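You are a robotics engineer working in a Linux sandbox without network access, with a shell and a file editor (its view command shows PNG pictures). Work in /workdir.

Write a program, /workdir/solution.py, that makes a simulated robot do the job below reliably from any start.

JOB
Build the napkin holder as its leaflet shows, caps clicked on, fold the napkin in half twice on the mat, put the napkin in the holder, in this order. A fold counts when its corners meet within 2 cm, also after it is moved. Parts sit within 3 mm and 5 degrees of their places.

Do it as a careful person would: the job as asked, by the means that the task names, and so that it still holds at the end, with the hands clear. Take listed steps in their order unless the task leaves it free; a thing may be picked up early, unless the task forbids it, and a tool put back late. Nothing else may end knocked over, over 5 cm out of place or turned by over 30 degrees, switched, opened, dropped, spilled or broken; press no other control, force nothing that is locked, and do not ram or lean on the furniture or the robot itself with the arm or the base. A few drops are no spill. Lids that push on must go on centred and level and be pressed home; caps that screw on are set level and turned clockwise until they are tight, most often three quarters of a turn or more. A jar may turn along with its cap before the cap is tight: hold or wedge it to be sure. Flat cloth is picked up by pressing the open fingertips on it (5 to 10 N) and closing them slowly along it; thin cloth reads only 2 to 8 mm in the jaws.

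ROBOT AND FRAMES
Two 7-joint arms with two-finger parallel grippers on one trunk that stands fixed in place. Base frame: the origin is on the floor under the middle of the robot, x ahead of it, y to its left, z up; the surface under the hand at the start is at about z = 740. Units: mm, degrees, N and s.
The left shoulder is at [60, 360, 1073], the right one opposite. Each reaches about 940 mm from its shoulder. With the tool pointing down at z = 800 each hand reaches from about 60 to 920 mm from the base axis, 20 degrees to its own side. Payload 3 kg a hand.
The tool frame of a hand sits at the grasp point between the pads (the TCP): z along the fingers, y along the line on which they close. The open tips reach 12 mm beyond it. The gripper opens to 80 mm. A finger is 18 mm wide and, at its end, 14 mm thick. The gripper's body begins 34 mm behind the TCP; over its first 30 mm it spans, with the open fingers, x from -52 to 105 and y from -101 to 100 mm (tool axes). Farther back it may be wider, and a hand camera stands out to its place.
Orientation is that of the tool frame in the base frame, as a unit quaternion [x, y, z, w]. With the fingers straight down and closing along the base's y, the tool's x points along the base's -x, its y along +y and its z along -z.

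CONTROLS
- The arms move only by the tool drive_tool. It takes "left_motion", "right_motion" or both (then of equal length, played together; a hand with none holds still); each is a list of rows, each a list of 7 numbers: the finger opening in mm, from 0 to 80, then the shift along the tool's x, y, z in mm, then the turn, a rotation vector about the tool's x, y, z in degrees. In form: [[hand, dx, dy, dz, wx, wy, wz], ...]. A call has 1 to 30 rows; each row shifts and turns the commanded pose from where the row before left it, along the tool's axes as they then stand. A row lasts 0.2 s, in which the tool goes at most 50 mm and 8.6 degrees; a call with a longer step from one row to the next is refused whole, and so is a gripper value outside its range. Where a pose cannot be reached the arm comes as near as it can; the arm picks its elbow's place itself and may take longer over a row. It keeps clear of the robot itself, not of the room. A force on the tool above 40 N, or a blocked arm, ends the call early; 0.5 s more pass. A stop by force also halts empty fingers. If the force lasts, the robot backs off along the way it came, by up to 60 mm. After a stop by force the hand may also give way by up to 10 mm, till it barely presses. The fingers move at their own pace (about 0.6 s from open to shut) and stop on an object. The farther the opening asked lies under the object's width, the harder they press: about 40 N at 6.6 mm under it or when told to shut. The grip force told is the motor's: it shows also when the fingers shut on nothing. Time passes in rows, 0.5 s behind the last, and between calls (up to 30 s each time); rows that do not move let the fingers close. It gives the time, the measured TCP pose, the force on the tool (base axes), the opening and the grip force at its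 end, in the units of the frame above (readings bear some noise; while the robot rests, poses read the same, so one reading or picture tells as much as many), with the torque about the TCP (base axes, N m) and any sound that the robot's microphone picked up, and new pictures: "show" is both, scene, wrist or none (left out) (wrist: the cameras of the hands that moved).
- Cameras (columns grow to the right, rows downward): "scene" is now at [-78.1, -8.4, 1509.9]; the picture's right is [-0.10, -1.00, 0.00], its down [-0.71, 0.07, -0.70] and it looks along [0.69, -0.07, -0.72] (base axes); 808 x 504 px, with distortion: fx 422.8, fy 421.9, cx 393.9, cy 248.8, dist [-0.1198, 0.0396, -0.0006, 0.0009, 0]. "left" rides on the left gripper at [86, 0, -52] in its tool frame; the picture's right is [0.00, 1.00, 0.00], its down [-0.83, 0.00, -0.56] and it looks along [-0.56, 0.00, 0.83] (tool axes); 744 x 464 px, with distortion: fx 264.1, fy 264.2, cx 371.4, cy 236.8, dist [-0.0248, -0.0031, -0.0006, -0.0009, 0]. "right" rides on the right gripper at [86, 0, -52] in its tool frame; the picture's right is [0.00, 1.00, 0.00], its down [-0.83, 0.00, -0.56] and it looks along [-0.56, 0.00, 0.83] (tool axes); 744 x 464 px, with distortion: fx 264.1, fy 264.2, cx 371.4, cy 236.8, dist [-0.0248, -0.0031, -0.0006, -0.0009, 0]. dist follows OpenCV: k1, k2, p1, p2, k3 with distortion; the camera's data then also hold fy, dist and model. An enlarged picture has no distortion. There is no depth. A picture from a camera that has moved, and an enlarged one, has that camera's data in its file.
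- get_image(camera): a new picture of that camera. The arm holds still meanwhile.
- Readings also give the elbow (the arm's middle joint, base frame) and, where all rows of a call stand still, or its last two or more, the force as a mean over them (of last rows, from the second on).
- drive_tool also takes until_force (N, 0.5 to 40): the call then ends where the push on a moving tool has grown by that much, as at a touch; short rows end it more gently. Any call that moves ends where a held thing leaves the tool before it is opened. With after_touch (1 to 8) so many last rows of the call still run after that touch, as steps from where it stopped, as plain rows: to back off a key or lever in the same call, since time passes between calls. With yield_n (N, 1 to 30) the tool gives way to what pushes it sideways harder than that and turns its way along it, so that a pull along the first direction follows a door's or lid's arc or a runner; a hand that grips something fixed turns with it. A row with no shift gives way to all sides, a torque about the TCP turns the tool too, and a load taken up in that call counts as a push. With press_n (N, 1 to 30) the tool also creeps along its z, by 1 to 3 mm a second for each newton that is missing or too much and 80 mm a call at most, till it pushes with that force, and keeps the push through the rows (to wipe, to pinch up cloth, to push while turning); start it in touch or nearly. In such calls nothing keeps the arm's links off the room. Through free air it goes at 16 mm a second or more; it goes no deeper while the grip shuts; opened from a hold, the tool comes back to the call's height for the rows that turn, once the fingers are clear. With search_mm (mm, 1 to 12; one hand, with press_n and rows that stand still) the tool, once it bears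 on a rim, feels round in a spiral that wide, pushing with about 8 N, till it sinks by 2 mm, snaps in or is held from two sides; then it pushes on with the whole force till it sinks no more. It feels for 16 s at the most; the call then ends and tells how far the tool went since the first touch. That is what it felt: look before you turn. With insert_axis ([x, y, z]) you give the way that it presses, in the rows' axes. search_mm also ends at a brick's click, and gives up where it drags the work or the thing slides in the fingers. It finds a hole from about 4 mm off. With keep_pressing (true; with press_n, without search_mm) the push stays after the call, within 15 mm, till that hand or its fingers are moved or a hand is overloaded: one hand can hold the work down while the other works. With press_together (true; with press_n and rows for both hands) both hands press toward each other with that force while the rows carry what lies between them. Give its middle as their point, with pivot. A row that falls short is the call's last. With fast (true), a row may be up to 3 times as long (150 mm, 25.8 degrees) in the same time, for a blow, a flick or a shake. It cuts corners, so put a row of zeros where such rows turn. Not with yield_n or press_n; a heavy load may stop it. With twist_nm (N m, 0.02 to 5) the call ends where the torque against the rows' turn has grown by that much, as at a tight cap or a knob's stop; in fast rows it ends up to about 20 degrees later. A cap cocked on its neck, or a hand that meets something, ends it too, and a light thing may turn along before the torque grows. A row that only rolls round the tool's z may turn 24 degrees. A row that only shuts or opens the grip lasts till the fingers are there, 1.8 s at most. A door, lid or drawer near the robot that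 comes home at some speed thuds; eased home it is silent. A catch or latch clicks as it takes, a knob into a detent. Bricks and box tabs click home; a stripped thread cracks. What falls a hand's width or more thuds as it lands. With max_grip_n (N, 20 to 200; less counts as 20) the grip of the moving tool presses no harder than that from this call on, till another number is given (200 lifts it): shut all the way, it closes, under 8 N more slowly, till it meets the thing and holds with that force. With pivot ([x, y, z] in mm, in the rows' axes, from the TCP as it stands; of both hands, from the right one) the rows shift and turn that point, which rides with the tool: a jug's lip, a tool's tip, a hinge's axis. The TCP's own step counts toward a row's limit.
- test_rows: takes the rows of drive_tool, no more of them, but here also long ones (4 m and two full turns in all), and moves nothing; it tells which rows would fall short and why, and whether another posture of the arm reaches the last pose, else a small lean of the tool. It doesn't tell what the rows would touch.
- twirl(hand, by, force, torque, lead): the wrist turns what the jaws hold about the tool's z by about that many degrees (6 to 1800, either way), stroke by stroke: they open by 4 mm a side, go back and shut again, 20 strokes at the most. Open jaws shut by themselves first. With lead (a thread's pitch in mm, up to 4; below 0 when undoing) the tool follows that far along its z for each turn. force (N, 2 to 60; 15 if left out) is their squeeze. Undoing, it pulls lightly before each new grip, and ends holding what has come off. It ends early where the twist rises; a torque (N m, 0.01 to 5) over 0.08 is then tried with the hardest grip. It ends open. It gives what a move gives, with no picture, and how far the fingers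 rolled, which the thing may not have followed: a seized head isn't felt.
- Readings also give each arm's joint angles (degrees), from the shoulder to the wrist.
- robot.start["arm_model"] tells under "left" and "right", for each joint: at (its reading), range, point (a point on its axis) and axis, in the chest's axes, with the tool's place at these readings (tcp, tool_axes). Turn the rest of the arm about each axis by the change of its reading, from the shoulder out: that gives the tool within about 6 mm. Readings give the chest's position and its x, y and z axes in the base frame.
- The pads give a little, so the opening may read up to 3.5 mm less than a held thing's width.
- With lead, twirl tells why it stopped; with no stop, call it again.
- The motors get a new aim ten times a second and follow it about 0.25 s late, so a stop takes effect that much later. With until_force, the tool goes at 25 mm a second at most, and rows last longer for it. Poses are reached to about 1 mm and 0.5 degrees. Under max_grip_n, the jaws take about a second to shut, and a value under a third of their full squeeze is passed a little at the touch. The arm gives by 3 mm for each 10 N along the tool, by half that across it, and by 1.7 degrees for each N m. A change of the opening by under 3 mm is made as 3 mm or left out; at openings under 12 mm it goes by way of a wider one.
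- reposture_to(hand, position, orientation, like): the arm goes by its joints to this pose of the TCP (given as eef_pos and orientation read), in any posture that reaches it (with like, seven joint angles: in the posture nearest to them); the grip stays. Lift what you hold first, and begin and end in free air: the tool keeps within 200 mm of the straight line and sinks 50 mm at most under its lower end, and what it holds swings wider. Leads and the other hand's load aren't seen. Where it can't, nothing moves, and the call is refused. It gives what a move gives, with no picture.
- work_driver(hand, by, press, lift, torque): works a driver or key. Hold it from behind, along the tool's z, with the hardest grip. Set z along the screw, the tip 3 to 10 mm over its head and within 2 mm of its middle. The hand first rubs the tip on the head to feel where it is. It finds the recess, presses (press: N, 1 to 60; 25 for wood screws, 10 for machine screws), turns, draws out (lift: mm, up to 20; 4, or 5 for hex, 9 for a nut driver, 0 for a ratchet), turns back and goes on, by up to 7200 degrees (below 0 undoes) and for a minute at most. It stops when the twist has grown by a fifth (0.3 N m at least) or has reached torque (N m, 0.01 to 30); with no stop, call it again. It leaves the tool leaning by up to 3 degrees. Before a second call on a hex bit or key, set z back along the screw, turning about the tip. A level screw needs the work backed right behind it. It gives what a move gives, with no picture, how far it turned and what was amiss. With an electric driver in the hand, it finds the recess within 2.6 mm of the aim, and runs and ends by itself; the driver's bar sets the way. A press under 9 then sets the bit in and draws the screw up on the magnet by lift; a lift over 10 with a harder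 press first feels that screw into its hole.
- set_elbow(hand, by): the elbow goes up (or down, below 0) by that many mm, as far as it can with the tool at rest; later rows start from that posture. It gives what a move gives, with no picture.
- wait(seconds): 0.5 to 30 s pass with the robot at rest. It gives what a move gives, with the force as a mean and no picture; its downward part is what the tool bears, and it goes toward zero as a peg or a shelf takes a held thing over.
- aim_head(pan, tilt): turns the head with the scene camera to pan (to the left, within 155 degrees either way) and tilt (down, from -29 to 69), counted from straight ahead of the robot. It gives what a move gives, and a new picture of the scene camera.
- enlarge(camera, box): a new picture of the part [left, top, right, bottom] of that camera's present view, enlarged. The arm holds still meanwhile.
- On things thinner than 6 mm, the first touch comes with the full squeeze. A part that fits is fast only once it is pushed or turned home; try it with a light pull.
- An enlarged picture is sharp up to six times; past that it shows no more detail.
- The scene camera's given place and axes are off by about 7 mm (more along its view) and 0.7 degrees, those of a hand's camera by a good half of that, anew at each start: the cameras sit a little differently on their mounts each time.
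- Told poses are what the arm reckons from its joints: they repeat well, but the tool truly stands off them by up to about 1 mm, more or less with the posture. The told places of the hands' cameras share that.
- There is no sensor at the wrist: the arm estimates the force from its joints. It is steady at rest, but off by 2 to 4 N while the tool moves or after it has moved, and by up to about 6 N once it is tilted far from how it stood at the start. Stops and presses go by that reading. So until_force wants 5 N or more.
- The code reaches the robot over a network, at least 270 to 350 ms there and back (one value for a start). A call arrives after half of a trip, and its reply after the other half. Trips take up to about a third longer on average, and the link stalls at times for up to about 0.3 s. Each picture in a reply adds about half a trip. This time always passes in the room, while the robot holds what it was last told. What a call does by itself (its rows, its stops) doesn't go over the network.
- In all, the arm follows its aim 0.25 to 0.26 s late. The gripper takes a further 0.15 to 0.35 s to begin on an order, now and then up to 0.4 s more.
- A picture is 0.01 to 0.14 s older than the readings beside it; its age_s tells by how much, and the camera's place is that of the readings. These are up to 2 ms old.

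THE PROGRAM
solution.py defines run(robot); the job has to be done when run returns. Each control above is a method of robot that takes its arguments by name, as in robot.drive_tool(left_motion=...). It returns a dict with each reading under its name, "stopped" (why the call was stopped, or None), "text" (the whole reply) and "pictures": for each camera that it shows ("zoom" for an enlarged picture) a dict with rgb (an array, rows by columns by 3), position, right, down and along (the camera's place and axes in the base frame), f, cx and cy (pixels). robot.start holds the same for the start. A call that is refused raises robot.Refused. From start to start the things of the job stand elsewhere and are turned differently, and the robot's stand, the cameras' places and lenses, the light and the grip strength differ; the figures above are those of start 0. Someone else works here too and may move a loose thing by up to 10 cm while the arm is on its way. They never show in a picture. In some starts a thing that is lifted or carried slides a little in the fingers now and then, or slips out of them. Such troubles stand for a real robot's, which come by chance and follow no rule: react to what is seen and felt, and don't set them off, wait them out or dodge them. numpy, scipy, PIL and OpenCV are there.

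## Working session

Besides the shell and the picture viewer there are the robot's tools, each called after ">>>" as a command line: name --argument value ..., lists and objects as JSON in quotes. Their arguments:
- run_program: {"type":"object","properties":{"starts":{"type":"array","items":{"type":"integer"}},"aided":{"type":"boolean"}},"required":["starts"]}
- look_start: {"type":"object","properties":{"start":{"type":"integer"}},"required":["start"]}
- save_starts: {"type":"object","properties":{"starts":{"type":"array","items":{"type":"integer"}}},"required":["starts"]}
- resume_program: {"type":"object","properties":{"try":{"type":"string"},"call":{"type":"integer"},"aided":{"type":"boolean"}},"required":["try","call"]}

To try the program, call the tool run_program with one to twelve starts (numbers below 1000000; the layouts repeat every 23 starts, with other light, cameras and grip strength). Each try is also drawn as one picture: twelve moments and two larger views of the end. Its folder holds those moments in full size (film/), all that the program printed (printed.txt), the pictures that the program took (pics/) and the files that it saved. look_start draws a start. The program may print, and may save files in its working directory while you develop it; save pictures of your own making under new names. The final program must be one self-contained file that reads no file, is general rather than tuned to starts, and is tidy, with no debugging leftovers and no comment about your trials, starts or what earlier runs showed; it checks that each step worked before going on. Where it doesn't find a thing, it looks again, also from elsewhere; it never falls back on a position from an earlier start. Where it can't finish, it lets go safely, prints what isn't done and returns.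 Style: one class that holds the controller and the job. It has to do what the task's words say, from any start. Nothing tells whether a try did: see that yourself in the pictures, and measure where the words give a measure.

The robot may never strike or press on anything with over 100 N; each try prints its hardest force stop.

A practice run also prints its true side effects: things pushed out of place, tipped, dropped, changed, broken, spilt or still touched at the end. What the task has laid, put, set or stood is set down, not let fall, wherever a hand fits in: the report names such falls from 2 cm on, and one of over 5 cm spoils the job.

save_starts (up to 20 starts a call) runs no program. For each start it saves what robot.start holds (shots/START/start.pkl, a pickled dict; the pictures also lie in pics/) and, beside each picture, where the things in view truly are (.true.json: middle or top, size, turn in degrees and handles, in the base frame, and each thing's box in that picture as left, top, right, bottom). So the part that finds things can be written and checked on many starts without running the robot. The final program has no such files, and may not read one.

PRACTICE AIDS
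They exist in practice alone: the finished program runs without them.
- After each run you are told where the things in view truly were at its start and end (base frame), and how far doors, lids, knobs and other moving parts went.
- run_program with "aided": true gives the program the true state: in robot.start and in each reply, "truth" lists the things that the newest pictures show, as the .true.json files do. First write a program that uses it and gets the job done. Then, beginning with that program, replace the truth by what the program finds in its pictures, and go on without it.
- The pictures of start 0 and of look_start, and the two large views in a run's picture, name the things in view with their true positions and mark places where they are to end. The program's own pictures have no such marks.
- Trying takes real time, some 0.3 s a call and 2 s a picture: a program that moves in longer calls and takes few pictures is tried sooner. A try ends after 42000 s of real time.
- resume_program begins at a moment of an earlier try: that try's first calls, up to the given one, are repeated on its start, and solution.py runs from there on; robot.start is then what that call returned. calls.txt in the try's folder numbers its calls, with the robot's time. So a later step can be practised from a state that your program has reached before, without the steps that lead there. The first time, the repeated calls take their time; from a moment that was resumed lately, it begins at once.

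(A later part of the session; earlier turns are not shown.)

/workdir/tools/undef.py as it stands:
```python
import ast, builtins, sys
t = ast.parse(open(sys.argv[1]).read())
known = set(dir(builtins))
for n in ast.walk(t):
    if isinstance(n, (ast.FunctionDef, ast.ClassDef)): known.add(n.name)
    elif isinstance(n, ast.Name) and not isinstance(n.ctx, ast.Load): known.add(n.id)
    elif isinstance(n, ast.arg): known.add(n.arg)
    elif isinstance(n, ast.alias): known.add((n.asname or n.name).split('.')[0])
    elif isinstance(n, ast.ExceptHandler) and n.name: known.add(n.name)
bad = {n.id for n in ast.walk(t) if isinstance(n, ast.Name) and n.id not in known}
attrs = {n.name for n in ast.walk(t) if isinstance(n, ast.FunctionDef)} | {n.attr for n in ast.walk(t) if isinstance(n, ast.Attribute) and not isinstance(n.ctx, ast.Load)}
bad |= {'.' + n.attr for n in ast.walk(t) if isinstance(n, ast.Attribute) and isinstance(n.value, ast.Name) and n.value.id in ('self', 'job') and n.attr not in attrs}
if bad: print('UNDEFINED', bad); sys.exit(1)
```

```bash
cd /workdir && cat mk.sh dev.sh && cat dev/v2.py && ./mk.sh src/*.py && wc -l solution.py && python -c "import ast;ast.parse(open('solution.py').read())" && diff <(cat fallback3.py) solution.py | head -400
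```

```text
#!/bin/bash
cat "$@" > /workdir/solution.py
#!/bin/bash
cd /workdir; cat src/*.py dev/spy.py "$@" > solution.py; python tools/undef.py solution.py
def main(job):
    rng = np.random.default_rng(my_start()); peg = job.set_on_peg; done = set(); out = []
    import builtins
    short = {"a cap is in a tight spot": 'tight', "the cap isn't turned as it seemed to be": 'turned', "the cap isn't where it was": 'gone'}
    globals()['print'] = lambda *a: builtins.print(*[short.get(str(x), str(x)[:60] if 'Traceback' not in str(x) else x) for x in a], end='; ')
    def drop(hand, seat):
        if len(job.capped) in done: print('OK#%d' % len(_LOG)); return peg(hand, seat)
        done.add(len(job.capped))
        start = job.pose(hand); goal = raised(job.holder @ seat @ inverse(job.held[hand]), TRAVEL)
        if rng.random() < 0.5:
            job.move({hand: [raised(start, rng.uniform(795, 850))]}, step=10); job.grip[hand] = 34.0
            job.drive({hand: [shifted(job.pose(hand), vec(rng.uniform(-25, 5), rng.uniform(-20, 20), 45))]}, step=15); print('\nLIFT')
        else:
            a, b = way_point(hand, raised(start, TRAVEL)), way_point(hand, goal); p = a + (b - a) * rng.uniform(0, 0.7)
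            job.travel({hand: frame(p[:3], turn(p[4:]) @ spin(p[3]) @ DOWN)}); job.grip[hand] = 34.0; job.drive({hand: [goal]}, step=rng.uniform(8, 40)); print('\nCARRY')
        job.held.clear(); raise Trouble('#%d' % len(_LOG))
    job.set_on_peg = drop
    for name in ('draw_cap_out', 'fetch_stray_cap', 'search'):
        def wrapit(f, name=name):
            def g(*a): print(name[:4]); return f(*a)
            return g
        setattr(job, name, wrapit(getattr(job, name)))
    job.persist(job.survey, lambda: len(job.mount) == 2, 3)
    try: job.build(); print('ALL ON')
    except Trouble as t: print(t)
    job.free_hands(); job.park(*HANDS)
2083 solution.py
283d282
< ON_ITS_SIDE = frame((-CAP_HIGH / 2, 0, CAP_RADIUS), turn((0, 90, 0)))
313a313,316
> def cap_middle(pose):
>     return apply(pose, (0, 0, CAP_HIGH / 2))
> 
> 
390,393c393,403
< def lying_cap_outline(eye):
<     """The silhouette of a cap on its side, in a frame on the ground with x toward the dome."""
<     points, directions = cap_outline(apply(inverse(ON_ITS_SIDE), eye))
<     return apply(ON_ITS_SIDE, points), directions @ ON_ITS_SIDE[:3, :3].T
---
> def on_its_side(dip):
>     """A fallen cap's pose in a frame on the ground with x toward its dome, which dips by this angle."""
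>     return frame((0, 0, CAP_RADIUS), turn((0, 90 + dip, 0))) @ frame((0, 0, -CAP_HIGH / 2))
> 
> 
> def posed_outline(outline, pose):
>     """The outline of a shape that has this pose in the frame to be tracked."""
>     def posed(eye):
>         points, directions = outline(apply(inverse(pose), eye))
>         return apply(pose, points), directions @ pose[:3, :3].T
>     return posed
739a750,758
> def hole_evidence(view, pose):
>     """1 if the hole of a cap at this pose shows dark, -1 if it should but doesn't, and 0 if it faces away."""
>     if unit(apply(inverse(pose), view['camera'][:3, 3]))[2] > -0.45:
>         return 0
>     rings = apply(pose, [[radius * heading(angle) for angle in range(0, 360, 30)] for radius in (1, 3, 7)])
>     brightness = sample(view['tint'], project(view, rings))[..., 2]
>     return 1 if np.median(brightness[-1]) - brightness[:-1].min() > 0.2 else -1
> 
> 
896c915
<         self.holder = self.leaflet = self.rack = self.fallen_cap = self.mat = self.napkin = None
---
>         self.holder = self.leaflet = self.rack = self.stray_cap = self.mat = self.napkin = None
1016a1036,1043
>     def view_from_above(self, hand, place):
>         """A close view with the hand's camera right over this place, so that no wall hides it."""
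>         obstacles = self.obstacles()
>         stances = (tool(at(place, 860), yaw) @ frame((-70, 0, 0)) for yaw in range(0, 360, 20))
>         self.make_room_for(hand)
>         self.travel({hand: min(stances, key=lambda pose: strain(hand, pose) + crowding(pose, 34, obstacles))})
>         return self.look(hand)
> 
1136c1163
<         for shift in ((0, -60, 0), (0, -260, 0), (-170, -100, 0), (0, 140, 0), (170, -100, 0)):
---
>         for shift in ((-20, -60, 0), (0, -260, 0), (-170, -100, 0), (0, 140, 0), (170, -100, 0)):
1147c1174
<     def caps_in(self, view, middle, half, fallen=False):
---
>     def caps_in(self, view, middle, half, dips=()):
1149c1176
<         and if asked those that lie on their side."""
---
>         and those that lie on their side with their dome dipping by about one of these angles."""
1151c1178
<         guesses = [(cap_outline, np.eye(4), 0, 0)] + [(lying_cap_outline, ON_ITS_SIDE, yaw, 15) for yaw in range(0, 360 * fallen, 30)]
---
>         guesses = [(np.eye(4), 0, 0, 0)] + [(on_its_side(dip), yaw, 15, 0.05 + dip / 500) for dip in dips for yaw in range(0, 360, 30)]
1155,1158c1182,1185
<             for outline, posture, yaw, span in guesses:
<                 pose, support = track(view, outline, frame(self.ground(rough), spin(yaw)), (6, 6, 0.3, span))
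<                 fits.append((support - 0.05 * bool(span), levelled(pose, self.ground(pose[:3, 3])[2]) @ posture))
<             support, pose = max(fits, key=lambda pair: pair[0])
---
>             for posture, yaw, span, handicap in guesses:
>                 place, support = track(view, posed_outline(cap_outline, posture), frame(self.ground(rough), spin(yaw)), (6, 6, 0.3, span))
>                 fits.append((support - handicap, levelled(place, self.ground(place[:3, 3])[2]) @ posture))
>             support, pose = max(fits, key=lambda pair: pair[0] + 0.12 * hole_evidence(view, pair[1]))
1174,1175c1201,1202
<             caps = (cap for place, views in self.search() for view in views for cap in self.caps_in(view, place[:2], 240, fallen=True))
<             self.loose_caps = [frame(self.ground(apply(cap, (0, 0, CAP_HIGH / 2)))) for cap in itertools.islice(caps, 1)]
---
>             caps = (cap for place, views in self.search() for view in views for cap in self.caps_in(view, place[:2], 240, dips=(10,)))
>             self.loose_caps = [frame(self.ground(cap_middle(cap))) for cap in itertools.islice(caps, 1)]
1180c1207
<         """Takes the part that stands at this pose. `locate(view, pose)` gives its pose in a close view,
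---
>         """Takes the part that stands at this pose. `locate(hand, pose)` gives its pose by a close look,
1187,1188c1214,1215
<             part = locate(self.look(hand), part)
<             if misfit(self.pose(hand), raised(part @ grasp, HOVER))[0] < 6:
---
>             expected, part = part, locate(hand, part)
>             if misfit(expected @ grasp, part @ grasp)[0] < 6:
1192a1220,1221
>         if misfit(self.pose(hand), raised(goal, HOVER))[0] > 20:
>             self.travel({hand: raised(goal, HOVER)})
1420c1449,1450
<         def locate(view, pose):
---
>         def locate(hand, pose):
>             view = self.look(hand)
1465a1496,1498
>         if not all(picks):
>             self.stray_cap = self.loose_caps[picks.index({})]
>             raise Trouble('a cap is in a tight spot')
1470c1503
<                 for ways in filter(None, picks):
---
>                 for ways in picks:
1479,1486c1512,1518
<     def locate_cap(self, view, pose):
<         """The cap's pose in a close view, which also tells whether it has fallen over."""
<         if pose[2, 2] < 0.5:
<             lying, support = track(view, lying_cap_outline, pose @ inverse(ON_ITS_SIDE), (4, 4, 0.3, 5))
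<             if support > 0.75:
<                 return lying @ ON_ITS_SIDE
<         middle = apply(pose, (0, 0, CAP_HIGH / 2))
<         caps = self.caps_in(view, middle[:2], 30, fallen=True)
---
>     def under_cap(self, cap):
>         """The frame on the ground under a cap, with x toward its dome if it lies on its side."""
>         return frame(self.ground(cap_middle(cap)), spin(bearing(cap[:3, 2])))
> 
>     def nearest_cap(self, view, place):
>         """The pose of the cap that a close view shows about this place, standing or lying."""
>         caps = self.caps_in(view, place[:2], 30, dips=range(0, 90, 10))
1488c1520
<             self.doubts.append(middle)
---
>             self.doubts.append(place)
1490c1522,1534
<         cap = min(caps, key=lambda cap: norm(cap[:3, 3] - pose[:3, 3]))
---
>         return min(caps, key=lambda cap: norm(cap_middle(cap) - place))
> 
>     def locate_cap(self, hand, pose):
>         """The cap's pose by a close look, which also tells whether it has fallen over."""
>         view = self.look(hand)
>         if hidden(self.built_boxes()[1:], view['camera'][:3, 3], surface_points([cap_box(pose)])).mean() > 0.2:
>             view = self.view_from_above(hand, cap_middle(pose))
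>         if pose[2, 2] < 0.5:
>             posture = inverse(self.under_cap(pose)) @ pose
>             place, support = track(view, posed_outline(cap_outline, posture), self.under_cap(pose), (4, 4, 0.3, 5))
>             if support > 0.75:
>                 return place @ posture
>         cap = self.nearest_cap(view, cap_middle(pose))
1492c1536
<             self.fallen_cap = cap if cap[2, 2] < 0.5 else None
---
>             self.stray_cap = cap if cap[2, 2] < 0.5 else None
1496,1506c1540,1550
<     def stand_cap_up(self):
<         """Takes the fallen cap with the fingers leaning toward its open end, leans them the other way and sets it down
<         in front of the holder, where it tips onto its rim. They can lean farther where that lifts the camera.
<         A cap with no room at its sides is taken by its ends and only laid there, with its dome toward the robot."""
<         cap, self.fallen_cap = self.fallen_cap, None
<         lying = cap @ inverse(ON_ITS_SIDE)
<         self.loose_caps = [other for other in self.loose_caps if norm(other[:2, 3] - lying[:2, 3]) > 15]
<         obstacles = self.obstacles(above=lying[2, 3])
<         grasps = [(((90 - lean - back) / 12) ** 2, tool((-4.5, 0, CAP_RADIUS), yaw, lean, 180), 3.5 + abs(lean) / 8, yaw, back)
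<                   for yaw, most, back in ((0, 44, 28), (180, 28, 44)) for lean in range(most, -30, -8)]
<         grasps += [(60, tool((0, 0, CAP_RADIUS), yaw, lean, 90), 6, yaw, 0) for yaw in (90, 270) for lean in (0, 24, -24)]
---
>     def plan_stray_cap(self, cap):
>         """The cost, hand and tool pose for taking a stray cap, and the tool's yaw and lean for setting it down.
>         A lying cap tips onto its rim if the fingers take it leaning toward its open end and set it down leaning the
>         other way; they can lean farther where that lifts the camera. Without room for that, any grasp will do."""
>         place = self.under_cap(cap)
>         obstacles = self.obstacles(above=place[2, 3])
>         grasps = [(60 + abs(wrap(yaw, 90)) / 5 + abs(lean) / 10 + abs(aside), tool((0, 0, CAP_RADIUS), yaw, lean, yaw), aside, 8, yaw, 0)
>                   for yaw, lean, aside in itertools.product(range(0, 360, 15), range(-30, 31, 15), (0, 5, -5))]
>         if cap[2, 2] < 0.5:
>             grasps += [(((90 - lean - back) / 12) ** 2, tool((-4.5, 0, CAP_RADIUS), yaw, lean, 180), 0, 3.5 + abs(lean) / 8, yaw, back)
>                        for yaw, most, back in ((0, 44, 28), (180, 28, 44)) for lean in range(most, -30, -8)]
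1508,1512c1552,1592
<         for hand, (effort, grasp, short, yaw, back) in itertools.product(HANDS, grasps):
<             pose = lying @ grasp @ frame((0, 0, -short))
<             options.append((effort + strain(hand, pose) + crowding(pose, 34, obstacles), hand, pose, yaw, back))
<         cost, hand, pose, yaw, back = min(options, key=lambda option: option[0])
<         if cost == np.inf:
---
>         for hand, (effort, grasp, aside, short, yaw, back) in itertools.product(HANDS, grasps):
>             pose = place @ grasp @ frame((aside, 0, -short))
>             options.append((effort + strain(hand, pose), (hand, pose, yaw, back)))
>         return cheapest(options, lambda option: crowding(option[1], 34, obstacles), enough=40)
> 
>     def draw_cap_out(self, cap):
>         """Draws a cap that the jaws can't get round toward open ground, with the shut fingertips pressed on it."""
>         hand = min(HANDS, key=lambda hand: norm(cap[:3, 3] - shoulder(hand)))
>         cap = self.nearest_cap(self.view_from_above(hand, cap_middle(cap)), cap_middle(cap))
>         middle, obstacles = cap_middle(cap), self.obstacles(above=cap_middle(cap)[2])
>         shifts = [30 * heading(angle) for angle in range(0, 360, 30)]
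>         gains = [(min(self.plan_stray_cap(shifted(cap, shift))[0], 120) / 4, shift) for shift in shifts
>                  if min(norm(obstacles - middle - shift * part).min() for part in (0.3, 0.6, 1)) > CAP_RADIUS - 1]
>         options = []
>         for hand, yaw, lean, x, y in itertools.product(HANDS, range(0, 360, 15), (0, 10, 20), (0, 5, -5), (0, 8, -8)):
>             pose = tool(middle, yaw, lean, bearing(middle - shoulder(hand))) @ frame((x, y, -CAP_RADIUS - 12))
>             effort = lean / 5 + abs(x) + abs(y) + strain(hand, pose)
>             options += [(effort + gain, (hand, pose, shift)) for gain, shift in gains]
> 
>         def extra_cost(option):
>             hand, pose, shift = option
>             return crowding(pose, 0, obstacles) + crowding(shifted(pose, shift), 0, obstacles) + strain(hand, shifted(pose, shift)) / 10
>         _, option = cheapest(options, extra_cost, enough=40)
>         if option is None:
>             self.doubts.append(middle)
>             raise Trouble("the hands can't get at the cap")
>         hand, pose, shift = option
>         self.make_room_for(hand)
>         self.grip[hand] = 0.0
>         self.travel({hand: raised(pose, HOVER)})
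>         self.move({hand: [shifted(pose, (0, 0, 4))]}, step=10, tolerance=1.5, until_force=9)
>         self.hold_still([hand], 5, press_n=5, keep_pressing=True)
>         self.drive({hand: [shifted(self.pose(hand), shift)]}, step=4, press_n=5)
>         self.rise([hand], 850)
> 
>     def fetch_stray_cap(self):
>         """Sets a cap that has fallen over or is in a tight spot down in front of the holder."""
>         cap, self.stray_cap = self.stray_cap, None
>         self.loose_caps = [other for other in self.loose_caps if norm(cap_middle(other) - cap_middle(cap)) > 15]
>         _, option = self.plan_stray_cap(cap)
>         if option is None:
1514,1515c1594,1596
<             raise Trouble("the hands can't get at the fallen cap")
<         self.pick(hand, cap, self.locate_cap, inverse(cap) @ pose, 34, (17, 24))
---
>             return self.draw_cap_out(cap)
>         hand, pose, yaw, back = option
>         self.pick(hand, cap, self.locate_cap, inverse(cap) @ pose, 34, (17, 25))
1519,1520c1600,1601
<         self.travel({hand: shifted(goal, (0, 0, 25))})
<         self.drive({hand: [shifted(goal, (0, 0, -6))]}, step=3, until_force=8)
---
>         self.travel({hand: shifted(goal, (0, 0, 20))})
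>         self.drive({hand: [shifted(goal, (0, 0, -6))]}, step=1.5, until_force=7)
1521a1603,1604
>         cap = self.nearest_cap(self.view_from_above(hand, place), place)
>         self.stray_cap = cap if cap[2, 2] < 0.5 else None
1524,1525c1607,1608
<         if self.fallen_cap is not None:
<             return self.stand_cap_up()
---
>         if self.stray_cap is not None:
>             return self.fetch_stray_cap()
```

```bash
cd /workdir && cat dev/spy.py && sed -n 1,400p src/32_build.py
```

```text
# ---- development spy
import sys as _sys, pickle as _pickle, traceback as _tb, time as _time
np.set_printoptions(precision=2, suppress=True, linewidth=220)
_LOG = []; _JOB = []; _TXT = open('spy.txt', 'w')
def note(*a): print('#%d' % len(_LOG), *a, file=_TXT, flush=True)
class Spy:
    def __init__(s, r): s._r = r; s.start = r.start; s.Refused = r.Refused; s.truth = r.start.get('truth')
    def __getattr__(s, name):
        def f(**k):
            r = getattr(s._r, name)(**k)
            st = [fr.name for fr in _tb.extract_stack()[:-1] if fr.name not in ('call', '<genexpr>', '<lambda>', 'run', '<module>', 'persist')]
            d = {a: b for a, b in r.items() if a != 'pictures'}
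            d['cams'] = {c: {a: b for a, b in p.items() if a != 'rgb'} for c, p in (r.get('pictures') or {}).items()}
            d['state'] = _pickle.dumps({a: b for a, b in vars(_JOB[0]).items() if a not in ('robot', 'reading', 'dev') and not callable(b)})
            _LOG.append((name, k, d, st[-4:]))
            if r.get('truth'): s.truth = r['truth']
            hs = [h for h in HANDS if h + '_motion' in k or k.get('camera') == h]
            o = ' '.join('%s=%s' % (a, b) for a, b in k.items() if 'motion' not in a and a != 'insert_axis')
            note('>'.join([x for x in st if x not in ('drive', 'move', 'look', 'hold_still')][-2:]), o, *['%s %s w%.1f F%s' % (h[0], r[h + '_eef_pos'], r[h + '_width'], np.round(r[h + '_contact_force']).astype(int).tolist()) for h in hs if h + '_eef_pos' in r], *(['STOP', r['stopped']] if r.get('stopped') else []), *(['HEARD', r['heard']] if r.get('heard') else []))
            return r
        return f
_track = track
def track(view, outline, pose, spans, tilt=0.0):
    P, sup = _track(view, outline, pose, spans, tilt)
    caller = _sys._getframe(1).f_code.co_name
    if caller not in ('caps_in', 'see_panels'):
        e = inverse(pose) @ P; note('   track', caller, 'sup %.2f' % sup, 'step', np.r_[e[:3, 3], rotvec_of(e[:3, :3])])
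    return P, sup
_Trouble_init = Trouble.__init__
def _ti(self, *a): Exception.__init__(self, *a); note('   TROUBLE', *a)
Trouble.__init__ = _ti
def run(robot):
    job = NapkinJob(Spy(robot)); _pickle.dump({a: b for a, b in robot.start.items() if a != 'pictures'}, open('start.pkl', 'wb'))
    _JOB.append(job)
    try:
        (main if 'main' in globals() else NapkinJob.run)(job)
    except Exception:
        print(_tb.format_exc()[-900:])
    _pickle.dump(_LOG, open('log.pkl', 'wb'))
    print('calls', len(_LOG), 'time %.0f' % job.reading['time'])
def restore(job, run, call):
    L = _pickle.load(open('/workdir/runs/%s/log.pkl' % run, 'rb')); vars(job).update(_pickle.loads(L[call - 1][2]['state']))
def things(job, name): return [t for t in job.robot.truth if t['name'] == name and 'centre' in t]
def my_start():
    import os, re
    try: return int(re.search(r'start(\d+)', os.getcwd()).group(1))
    except Exception: return -1

    # ------------------------------------------------------------ building the holder

    def plan_panel(self, panels, sides):
        """The hand, panel, grasp and seat that leave the most room."""
        options = []
        for panel in panels:
            obstacles = self.obstacles(but=panel, above=panel[2, 3])
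            for hand, lean in itertools.product(HANDS, (0, 12, -12)):
                grasp = tool((-19, 0, 32), 0, lean)

                def cost(pose):
                    effort = strain(hand, pose @ grasp)
                    return effort + crowding(pose @ grasp, 16, obstacles) / 10 if effort < np.inf else effort
                source = min((panel @ end for end in ENDS), key=cost)
                side, seat = min(((side, slot_frame(side) @ end) for side in sides for end in ENDS),
                                 key=lambda pair: cost(self.holder @ pair[1]))
                total = cost(source) + cost(self.holder @ seat) + abs(lean) / 2
                options.append((total, hand, source, grasp, side, seat))
        total, *best = min(options, key=lambda option: option[0])
        if total == np.inf:
            raise Trouble('no panel can be brought to its slots')
        return best

    def slot_in(self, hand, seat):
        """Rolls the panel so that one bottom edge leads, slides that edge into both slots, rights the panel and
        lowers it. The loose holder gives way to the panel and so lines up with it."""
        inward = np.sign(apply(inverse(self.holder @ seat), shoulder(hand))[1])
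        edge = frame((0, inward * PANEL_THICK / 2, 0))

        def entering(along, aside, depth, roll):
            lead = frame((along, inward * aside, POST_TOP - FLOOR - depth), turn((-inward * roll, 0, 0)))
            return seat @ lead @ inverse(edge)

        def locate_held(view, pose):
            pose, support = track(dict(view, covered=view['body']), panel_outline(whole=True), pose, (1.2, 0.8, 1, 0.4), tilt=0.4)
            if support < 0.55:
                raise Misfit('the panel has shifted in the fingers')
            return pose

        above = entering(0, 0.8, -9, 15)
        holder = self.line_up(hand, panel_box, above, locate_held)
        grasp = inverse(self.held[hand])
        self.settle(hand, holder @ above @ grasp, 0.7)
        stages = [(0, 0.8, -2, 15), (0, 0.8, 2.2, 15), (3, 0.8, 2.6, 15), (3, 0.8, 2.6, 15), (-3, 0.8, 3, 15), (-3, 0.8, 3, 15),
                  (-1.5, 3, 3.6, 15), (-1.5, 5, 4.2, 15), (-1.5, 5, 4.5, 10), (-1.5, 4.5, 7, 4), (-1.5, 4.5, 12, 0)]
        self.move({hand: [holder @ entering(*stage) @ grasp for stage in stages]}, step=1.5, tolerance=10)
        home = (holder @ seat @ grasp)[2, 3]
        self.drive({hand: [raised(self.pose(hand), home - 1.5)]}, step=4, until_force=10)
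        if self.pose(hand)[2, 3] > home + 2:
            raise Misfit("the panel doesn't go into its slots")

    def regrip_panel(self, hand, grasp):
        """Stands the held panel on the holder's floor, which levels it, and takes it anew."""
        self.held[hand] = inverse(grasp)
        panel = self.set_down(hand)
        self.loosen(hand, 14)
        self.move({hand: [panel @ grasp]}, step=3)
        view = self.look(hand)
        panel, support = track(dict(view, covered=view['body']), panel_outline(whole=True), panel, (10, 2, 0.5, 1))
        panel = levelled(panel, TABLE + FLOOR)
        if support > 0.55:
            self.move({hand: [panel @ grasp]}, step=3, tolerance=1.5)
        self.take(hand, panel, (3, 8))
        self.rise([hand], 850)

    def plan_stray(self, panel):
        """The hand, the panel's pose and the grasp with which to take a fallen panel:
        by its faces if it still stands on edge, else by its long edges near one end."""
        obstacles, options = self.obstacles(above=apply(panel, [(-PANEL_HALF, 0, 0), (PANEL_HALF, 0, 0)])[:, 2].min()), []
        grasps = [(0, 18, tool((-x, 0, 32), 0)) for x in (19, 50, -20)]
        grasps += [(5, 54, tool((x, face * 9.5, PANEL_HIGH / 2), 180, 90, -90 * face)) for x in (80, 60, 40) for face in (1, -1)]
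        for hand, end, (effort, opening, grasp) in itertools.product(HANDS, ENDS, grasps):
            pose = panel @ end @ grasp
            lean = norm(yaw_and_lean(pose)[1])
            if lean < 50:
                effort += (lean / 20) ** 2 + strain(hand, pose) + crowding(pose, opening, obstacles) / 3
                options.append((effort, hand, panel @ end, grasp, opening))
        effort, *best = min(options, key=lambda option: option[0], default=(np.inf,))
        if effort == np.inf:
            raise Trouble("the hands can't get at the fallen panel")
        return best

    def hand_over(self, giver, taker):
        """Passes a panel that one hand holds by its long edges to the other hand, which takes it by its faces."""
        given = inverse(self.held[giver])
        grasp = tool((given[0, 3] - 100, 0, 32), 0)
        stances = [frame((x, 0, 930), spin(yaw) @ turn((45 * np.sign(given[1, 3]), 0, 0))) for x in (480, 540) for yaw in range(0, 360, 20)]
        panel = min((pose for pose in stances if SIDE[giver] * (pose @ given)[1, 2] < -0.6),
                    key=lambda pose: strain(giver, pose @ given) + strain(taker, pose @ grasp))
        self.grip[taker] = 36.0
        self.travel({giver: panel @ given}, step=25)
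        self.travel({taker: panel @ grasp @ frame((0, 0, -170))})
        self.move({taker: [panel @ grasp @ frame((0, 0, -40))]}, step=20)
        self.move({taker: [panel @ grasp]}, step=8, until_force=12)
        self.take(taker, panel, (3, 8))
        self.set_grip([giver], 60)
        del self.held[giver]
        self.move({giver: [self.pose(giver) @ frame((0, 0, -170))]}, step=15)
        self.park(giver)

    def stand_up(self, panel):
        """Takes a fallen panel and stands it on the holder's floor, unless it stands already. Returns its pose."""
        ground = self.ground(panel[:3, 3])
        if panel[2, 2] > 0.996 and abs(panel[2, 3] - ground[2]) < 5:
            return levelled(panel, ground[2])
        hand, panel, grasp, opening = self.plan_stray(panel)
        flat, goal = opening > PANEL_HIGH, panel @ grasp
        self.make_room_for(hand)
        self.grip[hand] = float(opening)
        self.travel({hand: goal @ frame((0, 0, -70))})
        self.move({hand: [goal @ frame((0, 0, -20))]}, step=10, tolerance=2)
        self.drive({hand: [goal @ frame((0, 0, 3 * flat))]}, step=2, until_force=7)
        self.take(hand, panel, (35, 42) if flat else (3, 8))
        self.rise([hand], TRAVEL)
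        if flat:
            giver, hand = sorted(HANDS, key=lambda other: other != hand)
            self.hand_over(giver, hand)
        panel = self.set_down(hand)
        self.let_go(hand)
        return panel

    def fit_panel(self, colour, sides):
        def locate(hand, pose):
            view = self.look(hand)
            found, support = track(view, panel_outline(), pose, (6, 4, 0.5, 1.5))
            if support < 0.8 or panel_colour(view, found) != colour:
                self.doubts.append(pose[:3, 3])
                raise Trouble(f"the {colour} panel isn't where it was")
            return levelled(found, pose[2, 3])

        self.measure_holder('right')
        panels = self.panels_in_rack(colour, len(sides))
        stray = self.find_stray(colour) if len(panels) < len(sides) else None
        if stray is not None:
            panels = [self.stand_up(stray)]
        if not panels:
            self.doubts.clear()
            raise Trouble(f'no {colour} panel is found')
        hand, source, grasp, side, seat = self.plan_panel(panels, sides)
        self.pick(hand, source, locate, grasp, 18, (3, 8))
        for attempt in itertools.count():
            try:
                self.slot_in(hand, seat)
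                break
            except Misfit:
                if attempt == 3:
                    raise
                self.regrip_panel(hand, grasp)
        self.let_go(hand)
        self.seated.add(side)
        self.loose_panels, self.doubts = [], []

    def plan_cap(self):
        """The hand, cap, grasp, corner and seat to go on with. Caps that are hard to get at go first, and so do the
        near posts. The seat is None if the cap has to go by way of the holder's floor, for another hand or grasp."""
        styles = list(itertools.product(HANDS, (0, 12, -12, 18, -18, 24, -24), (0, 3)))

        def ways_at(place, obstacles):
            ways, obstacles = {}, obstacles[norm(obstacles - place) < 260]
            for hand, lean, higher in styles:
                grasp = tool((0, 0, 14.3 + abs(lean) / 9 + higher), 0, lean)
                poses = (frame(place, spin(yaw)) for yaw in range(-180, 180, 10))
                efforts = [(strain(hand, pose @ grasp) + abs(twist(hand, pose @ grasp) - 45) / 200, pose) for pose in poses]
                cost, pose = cheapest(efforts, lambda pose: crowding(pose @ grasp, 34, obstacles), enough=36)
                if pose is not None:
                    ways[hand, lean, higher] = (cost + abs(lean) / 8 + higher / 2, pose, grasp)
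            return ways

        picks = [ways_at(cap[:3, 3], self.obstacles(but=cap, above=cap[2, 3])) for cap in self.loose_caps]
        if not all(picks):
            self.stray_cap = self.loose_caps[picks.index({})]
            raise Trouble('a cap is in a tight spot')
        options = []
        for corner in set(range(4)) - self.capped:
            post = (self.holder @ cap_frame(corner))[:3, 3]
            for placing, (effort, seat, _) in ways_at(post, self.obstacles(above=TABLE + PEG_TOP)).items():
                for ways in picks:
                    hardness = min(20, *(way[0] for way in ways.values()))
                    options += [(cost + effort + 80 * (taking != placing) + 0.03 * post[0] - 1.5 * hardness,
                                 taking[0], source, grasp, corner, inverse(self.holder) @ seat if taking == placing else None)
                                for taking, (cost, source, grasp) in ways.items()]
        if not options:
            raise Trouble('no cap can be brought to a post')
        return min(options, key=lambda option: option[0])[1:]

    def under_cap(self, cap):
        """The frame on the ground under a cap, with x toward its dome if it lies on its side."""
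        return frame(self.ground(cap_middle(cap)), spin(bearing(cap[:3, 2])))

    def nearest_cap(self, view, place):
        """The pose of the cap that a close view shows about this place, standing or lying."""
        caps = self.caps_in(view, place[:2], 30, dips=range(0, 90, 10))
        if not caps:
            self.doubts.append(place)
            raise Trouble("the cap isn't where it was")
        return min(caps, key=lambda cap: norm(cap_middle(cap) - place))

    def locate_cap(self, hand, pose):
        """The cap's pose by a close look, which also tells whether it has fallen over."""
        view = self.look(hand)
        if hidden(self.built_boxes()[1:], view['camera'][:3, 3], surface_points([cap_box(pose)])).mean() > 0.2:
            view = self.view_from_above(hand, cap_middle(pose))
        if pose[2, 2] < 0.5:
            posture = inverse(self.under_cap(pose)) @ pose
            place, support = track(view, posed_outline(cap_outline, posture), self.under_cap(pose), (4, 4, 0.3, 5))
            if support > 0.75:
                return place @ posture
        cap = self.nearest_cap(view, cap_middle(pose))
        if cap[:3, 2] @ pose[:3, 2] < 0.9:
            self.stray_cap = cap if cap[2, 2] < 0.5 else None
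            raise Trouble("the cap isn't turned as it seemed to be")
        return cap if cap[2, 2] < 0.5 else frame(cap[:3, 3], pose[:3, :3])

    def plan_stray_cap(self, cap):
        """The cost, hand and tool pose for taking a stray cap, and the tool's yaw and lean for setting it down.
        A lying cap tips onto its rim if the fingers take it leaning toward its open end and set it down leaning the
        other way; they can lean farther where that lifts the camera. Without room for that, any grasp will do."""
        place = self.under_cap(cap)
        obstacles = self.obstacles(above=place[2, 3])
        grasps = [(60 + abs(wrap(yaw, 90)) / 5 + abs(lean) / 10 + abs(aside), tool((0, 0, CAP_RADIUS), yaw, lean, yaw), aside, 8, yaw, 0)
                  for yaw, lean, aside in itertools.product(range(0, 360, 15), range(-30, 31, 15), (0, 5, -5))]
        if cap[2, 2] < 0.5:
            grasps += [(((90 - lean - back) / 12) ** 2, tool((-4.5, 0, CAP_RADIUS), yaw, lean, 180), 0, 3.5 + abs(lean) / 8, yaw, back)
                       for yaw, most, back in ((0, 44, 28), (180, 28, 44)) for lean in range(most, -30, -8)]
        options = []
        for hand, (effort, grasp, aside, short, yaw, back) in itertools.product(HANDS, grasps):
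            pose = place @ grasp @ frame((aside, 0, -short))
            options.append((effort + strain(hand, pose), (hand, pose, yaw, back)))
        return cheapest(options, lambda option: crowding(option[1], 34, obstacles), enough=40)

    def draw_cap_out(self, cap):
        """Draws a cap that the jaws can't get round toward open ground, with the shut fingertips pressed on it."""
        hand = min(HANDS, key=lambda hand: norm(cap[:3, 3] - shoulder(hand)))
        cap = self.nearest_cap(self.view_from_above(hand, cap_middle(cap)), cap_middle(cap))
        middle, obstacles = cap_middle(cap), self.obstacles(above=cap_middle(cap)[2])
        shifts = [30 * heading(angle) for angle in range(0, 360, 30)]
        gains = [(min(self.plan_stray_cap(shifted(cap, shift))[0], 120) / 4, shift) for shift in shifts
                 if min(norm(obstacles - middle - shift * part).min() for part in (0.3, 0.6, 1)) > CAP_RADIUS - 1]
        options = []
        for hand, yaw, lean, x, y in itertools.product(HANDS, range(0, 360, 15), (0, 10, 20), (0, 5, -5), (0, 8, -8)):
            pose = tool(middle, yaw, lean, bearing(middle - shoulder(hand))) @ frame((x, y, -CAP_RADIUS - 12))
            effort = lean / 5 + abs(x) + abs(y) + strain(hand, pose)
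            options += [(effort + gain, (hand, pose, shift)) for gain, shift in gains]

        def extra_cost(option):
            hand, pose, shift = option
            return crowding(pose, 0, obstacles) + crowding(shifted(pose, shift), 0, obstacles) + strain(hand, shifted(pose, shift)) / 10
        _, option = cheapest(options, extra_cost, enough=40)
        if option is None:
            self.doubts.append(middle)
            raise Trouble("the hands can't get at the cap")
        hand, pose, shift = option
        self.make_room_for(hand)
        self.grip[hand] = 0.0
        self.travel({hand: raised(pose, HOVER)})
        self.move({hand: [shifted(pose, (0, 0, 4))]}, step=10, tolerance=1.5, until_force=9)
        self.hold_still([hand], 5, press_n=5, keep_pressing=True)
        self.drive({hand: [shifted(self.pose(hand), shift)]}, step=4, press_n=5)
        self.rise([hand], 850)

    def fetch_stray_cap(self):
        """Sets a cap that has fallen over or is in a tight spot down in front of the holder."""
        cap, self.stray_cap = self.stray_cap, None
        self.loose_caps = [other for other in self.loose_caps if norm(cap_middle(other) - cap_middle(cap)) > 15]
        _, option = self.plan_stray_cap(cap)
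        if option is None:
            self.bumps = []
            return self.draw_cap_out(cap)
        hand, pose, yaw, back = option
        self.pick(hand, cap, self.locate_cap, inverse(cap) @ pose, 34, (17, 25))
        place, obstacles = vec(max(self.holder[0, 3] - 215, TABLE_FRONT + 45), self.holder[1, 3], TABLE + 18), self.obstacles()
        goals = [((not back) * abs(toward - 180) / 10, tool(place, yaw + toward, back, toward)) for toward in range(0, 360, 20)]
        _, goal = min(goals, key=lambda pair: pair[0] + strain(hand, pair[1]) + crowding(pair[1], 36, obstacles))
        self.travel({hand: shifted(goal, (0, 0, 20))})
        self.drive({hand: [shifted(goal, (0, 0, -6))]}, step=1.5, until_force=7)
        self.let_go(hand)
        cap = self.nearest_cap(self.view_from_above(hand, place), place)
        self.stray_cap = cap if cap[2, 2] < 0.5 else None

    def fit_cap(self):
        if self.stray_cap is not None:
            return self.fetch_stray_cap()
        self.measure_holder('right')
        self.see_caps()
        if not self.loose_caps:
            self.doubts.clear()
        hand, source, grasp, corner, seat = self.plan_cap()
        self.pick(hand, source, self.locate_cap, grasp, 34, (17, 24))
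        self.held[hand][1, 3] = 0
        if seat is None:
            return self.free_hands()
        snaps = self.snaps
        self.set_on_peg(hand, seat)
        self.let_go(hand)
        self.capped.add(corner)
        if self.snaps > snaps:
            self.clicked.add(corner)

    def set_on_peg(self, hand, seat):
        """Lowers the held cap over the peg with a light push. If it bears on the peg's top, it feels round in a spiral."""
        def locate_held(view, pose):
            found, _ = track(dict(view, covered=view['body']), cap_outline, pose, (12, 0.8, 0.5, 0))
            seen, expected = (project(view, apply(cap, (0, 0, CAP_HIGH / 2))) for cap in (found, pose))
            if norm(seen - expected) > 8:
                raise Misfit('the cap has shifted in the fingers')
            return pose

        above, grasp = seat @ frame((0, 0, 13)), inverse(self.held[hand])
        for _ in range(3):
            holder = self.line_up(hand, cap_box, above, locate_held)
            self.settle(hand, holder @ above @ grasp, 0.7)
            home = (holder @ seat @ grasp)[2, 3]
            for radius in (2.5, 4.5, None):
                self.drive({hand: [raised(self.pose(hand), home - 1.5)]}, step=1.5, until_force=7)
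                touch = self.pose(hand)
                if touch[2, 3] < home + 3.5:
                    return
                if radius:
                    turns = np.arange(0, radius, 0.09)
                    self.drive({hand: [shifted(touch, heading(400 * t) * t - (0, 0, 1.8)) for t in turns]}, step=5)
            self.rise([hand], 850)
        raise Misfit("the cap doesn't go over its peg")

    def click_on(self):
        """Presses on the top of a cap that sits on its peg, with the shut fingertips, till it clicks."""
        corner, snaps = min(self.capped - self.clicked), self.snaps
        hand = min(HANDS, key=lambda hand: norm((self.holder @ cap_frame(corner))[:3, 3] - shoulder(hand)) + 60 * SIDE[hand])
        self.make_room_for(hand)
        self.grip[hand] = 0.0
        for force in (27, 35, 37):
            top = apply(self.holder @ cap_frame(corner), (0, 0, CAP_HIGH))
            obstacles = self.obstacles(above=top[2])
            poses = (leaning(hand, top, yaw) @ frame((0, 0, -12)) for yaw in range(-180, 180, 30))
            touching = min(poses, key=lambda pose: norm(yaw_and_lean(pose)[1]) + strain(hand, pose) + crowding(pose, 0, obstacles))
            self.travel({hand: shifted(touching, (0, 0, 30))})
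            view = self.look(hand)
            if self.track_holder(view) is None or norm(apply(self.holder @ cap_frame(corner), (0, 0, CAP_HIGH)) - top) > 5:
                self.measure_holder(hand)
                continue
            cap, support = track(view, cap_outline, self.holder @ cap_frame(corner), (2.5, 2.5, 2, 0))
            if support + stands_out_white(view, cap) < 1.1:
                self.capped.remove(corner)
                raise Trouble("the cap isn't on its peg")
            touching = shifted(touching, apply(self.holder @ cap_frame(corner), (0, 0, CAP_HIGH)) - top)
            push = unit(touching[:3, 2] + (0, 0, -1))
            self.move({hand: [shifted(touching, (0, 0, 8))]}, step=8, tolerance=1.5)
            self.drive({hand: [touching, shifted(touching, push * (0.5 * force + 1))]}, step=1.2, until_force=force)
            self.rise([hand], 850)
            if self.snaps > snaps:
                return self.clicked.add(corner)
        raise Trouble("the cap doesn't click on")

    def build(self):
        for colour, sides in (('blue', {1, 3}), ('white', {0, 2})):
            self.persist(lambda: self.fit_panel(colour, sides - self.seated), lambda: sides <= self.seated, 12)
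        self.persist(lambda: self.click_on() if self.capped - self.clicked else self.fit_cap(), lambda: len(self.clicked) == 4, 32)
```

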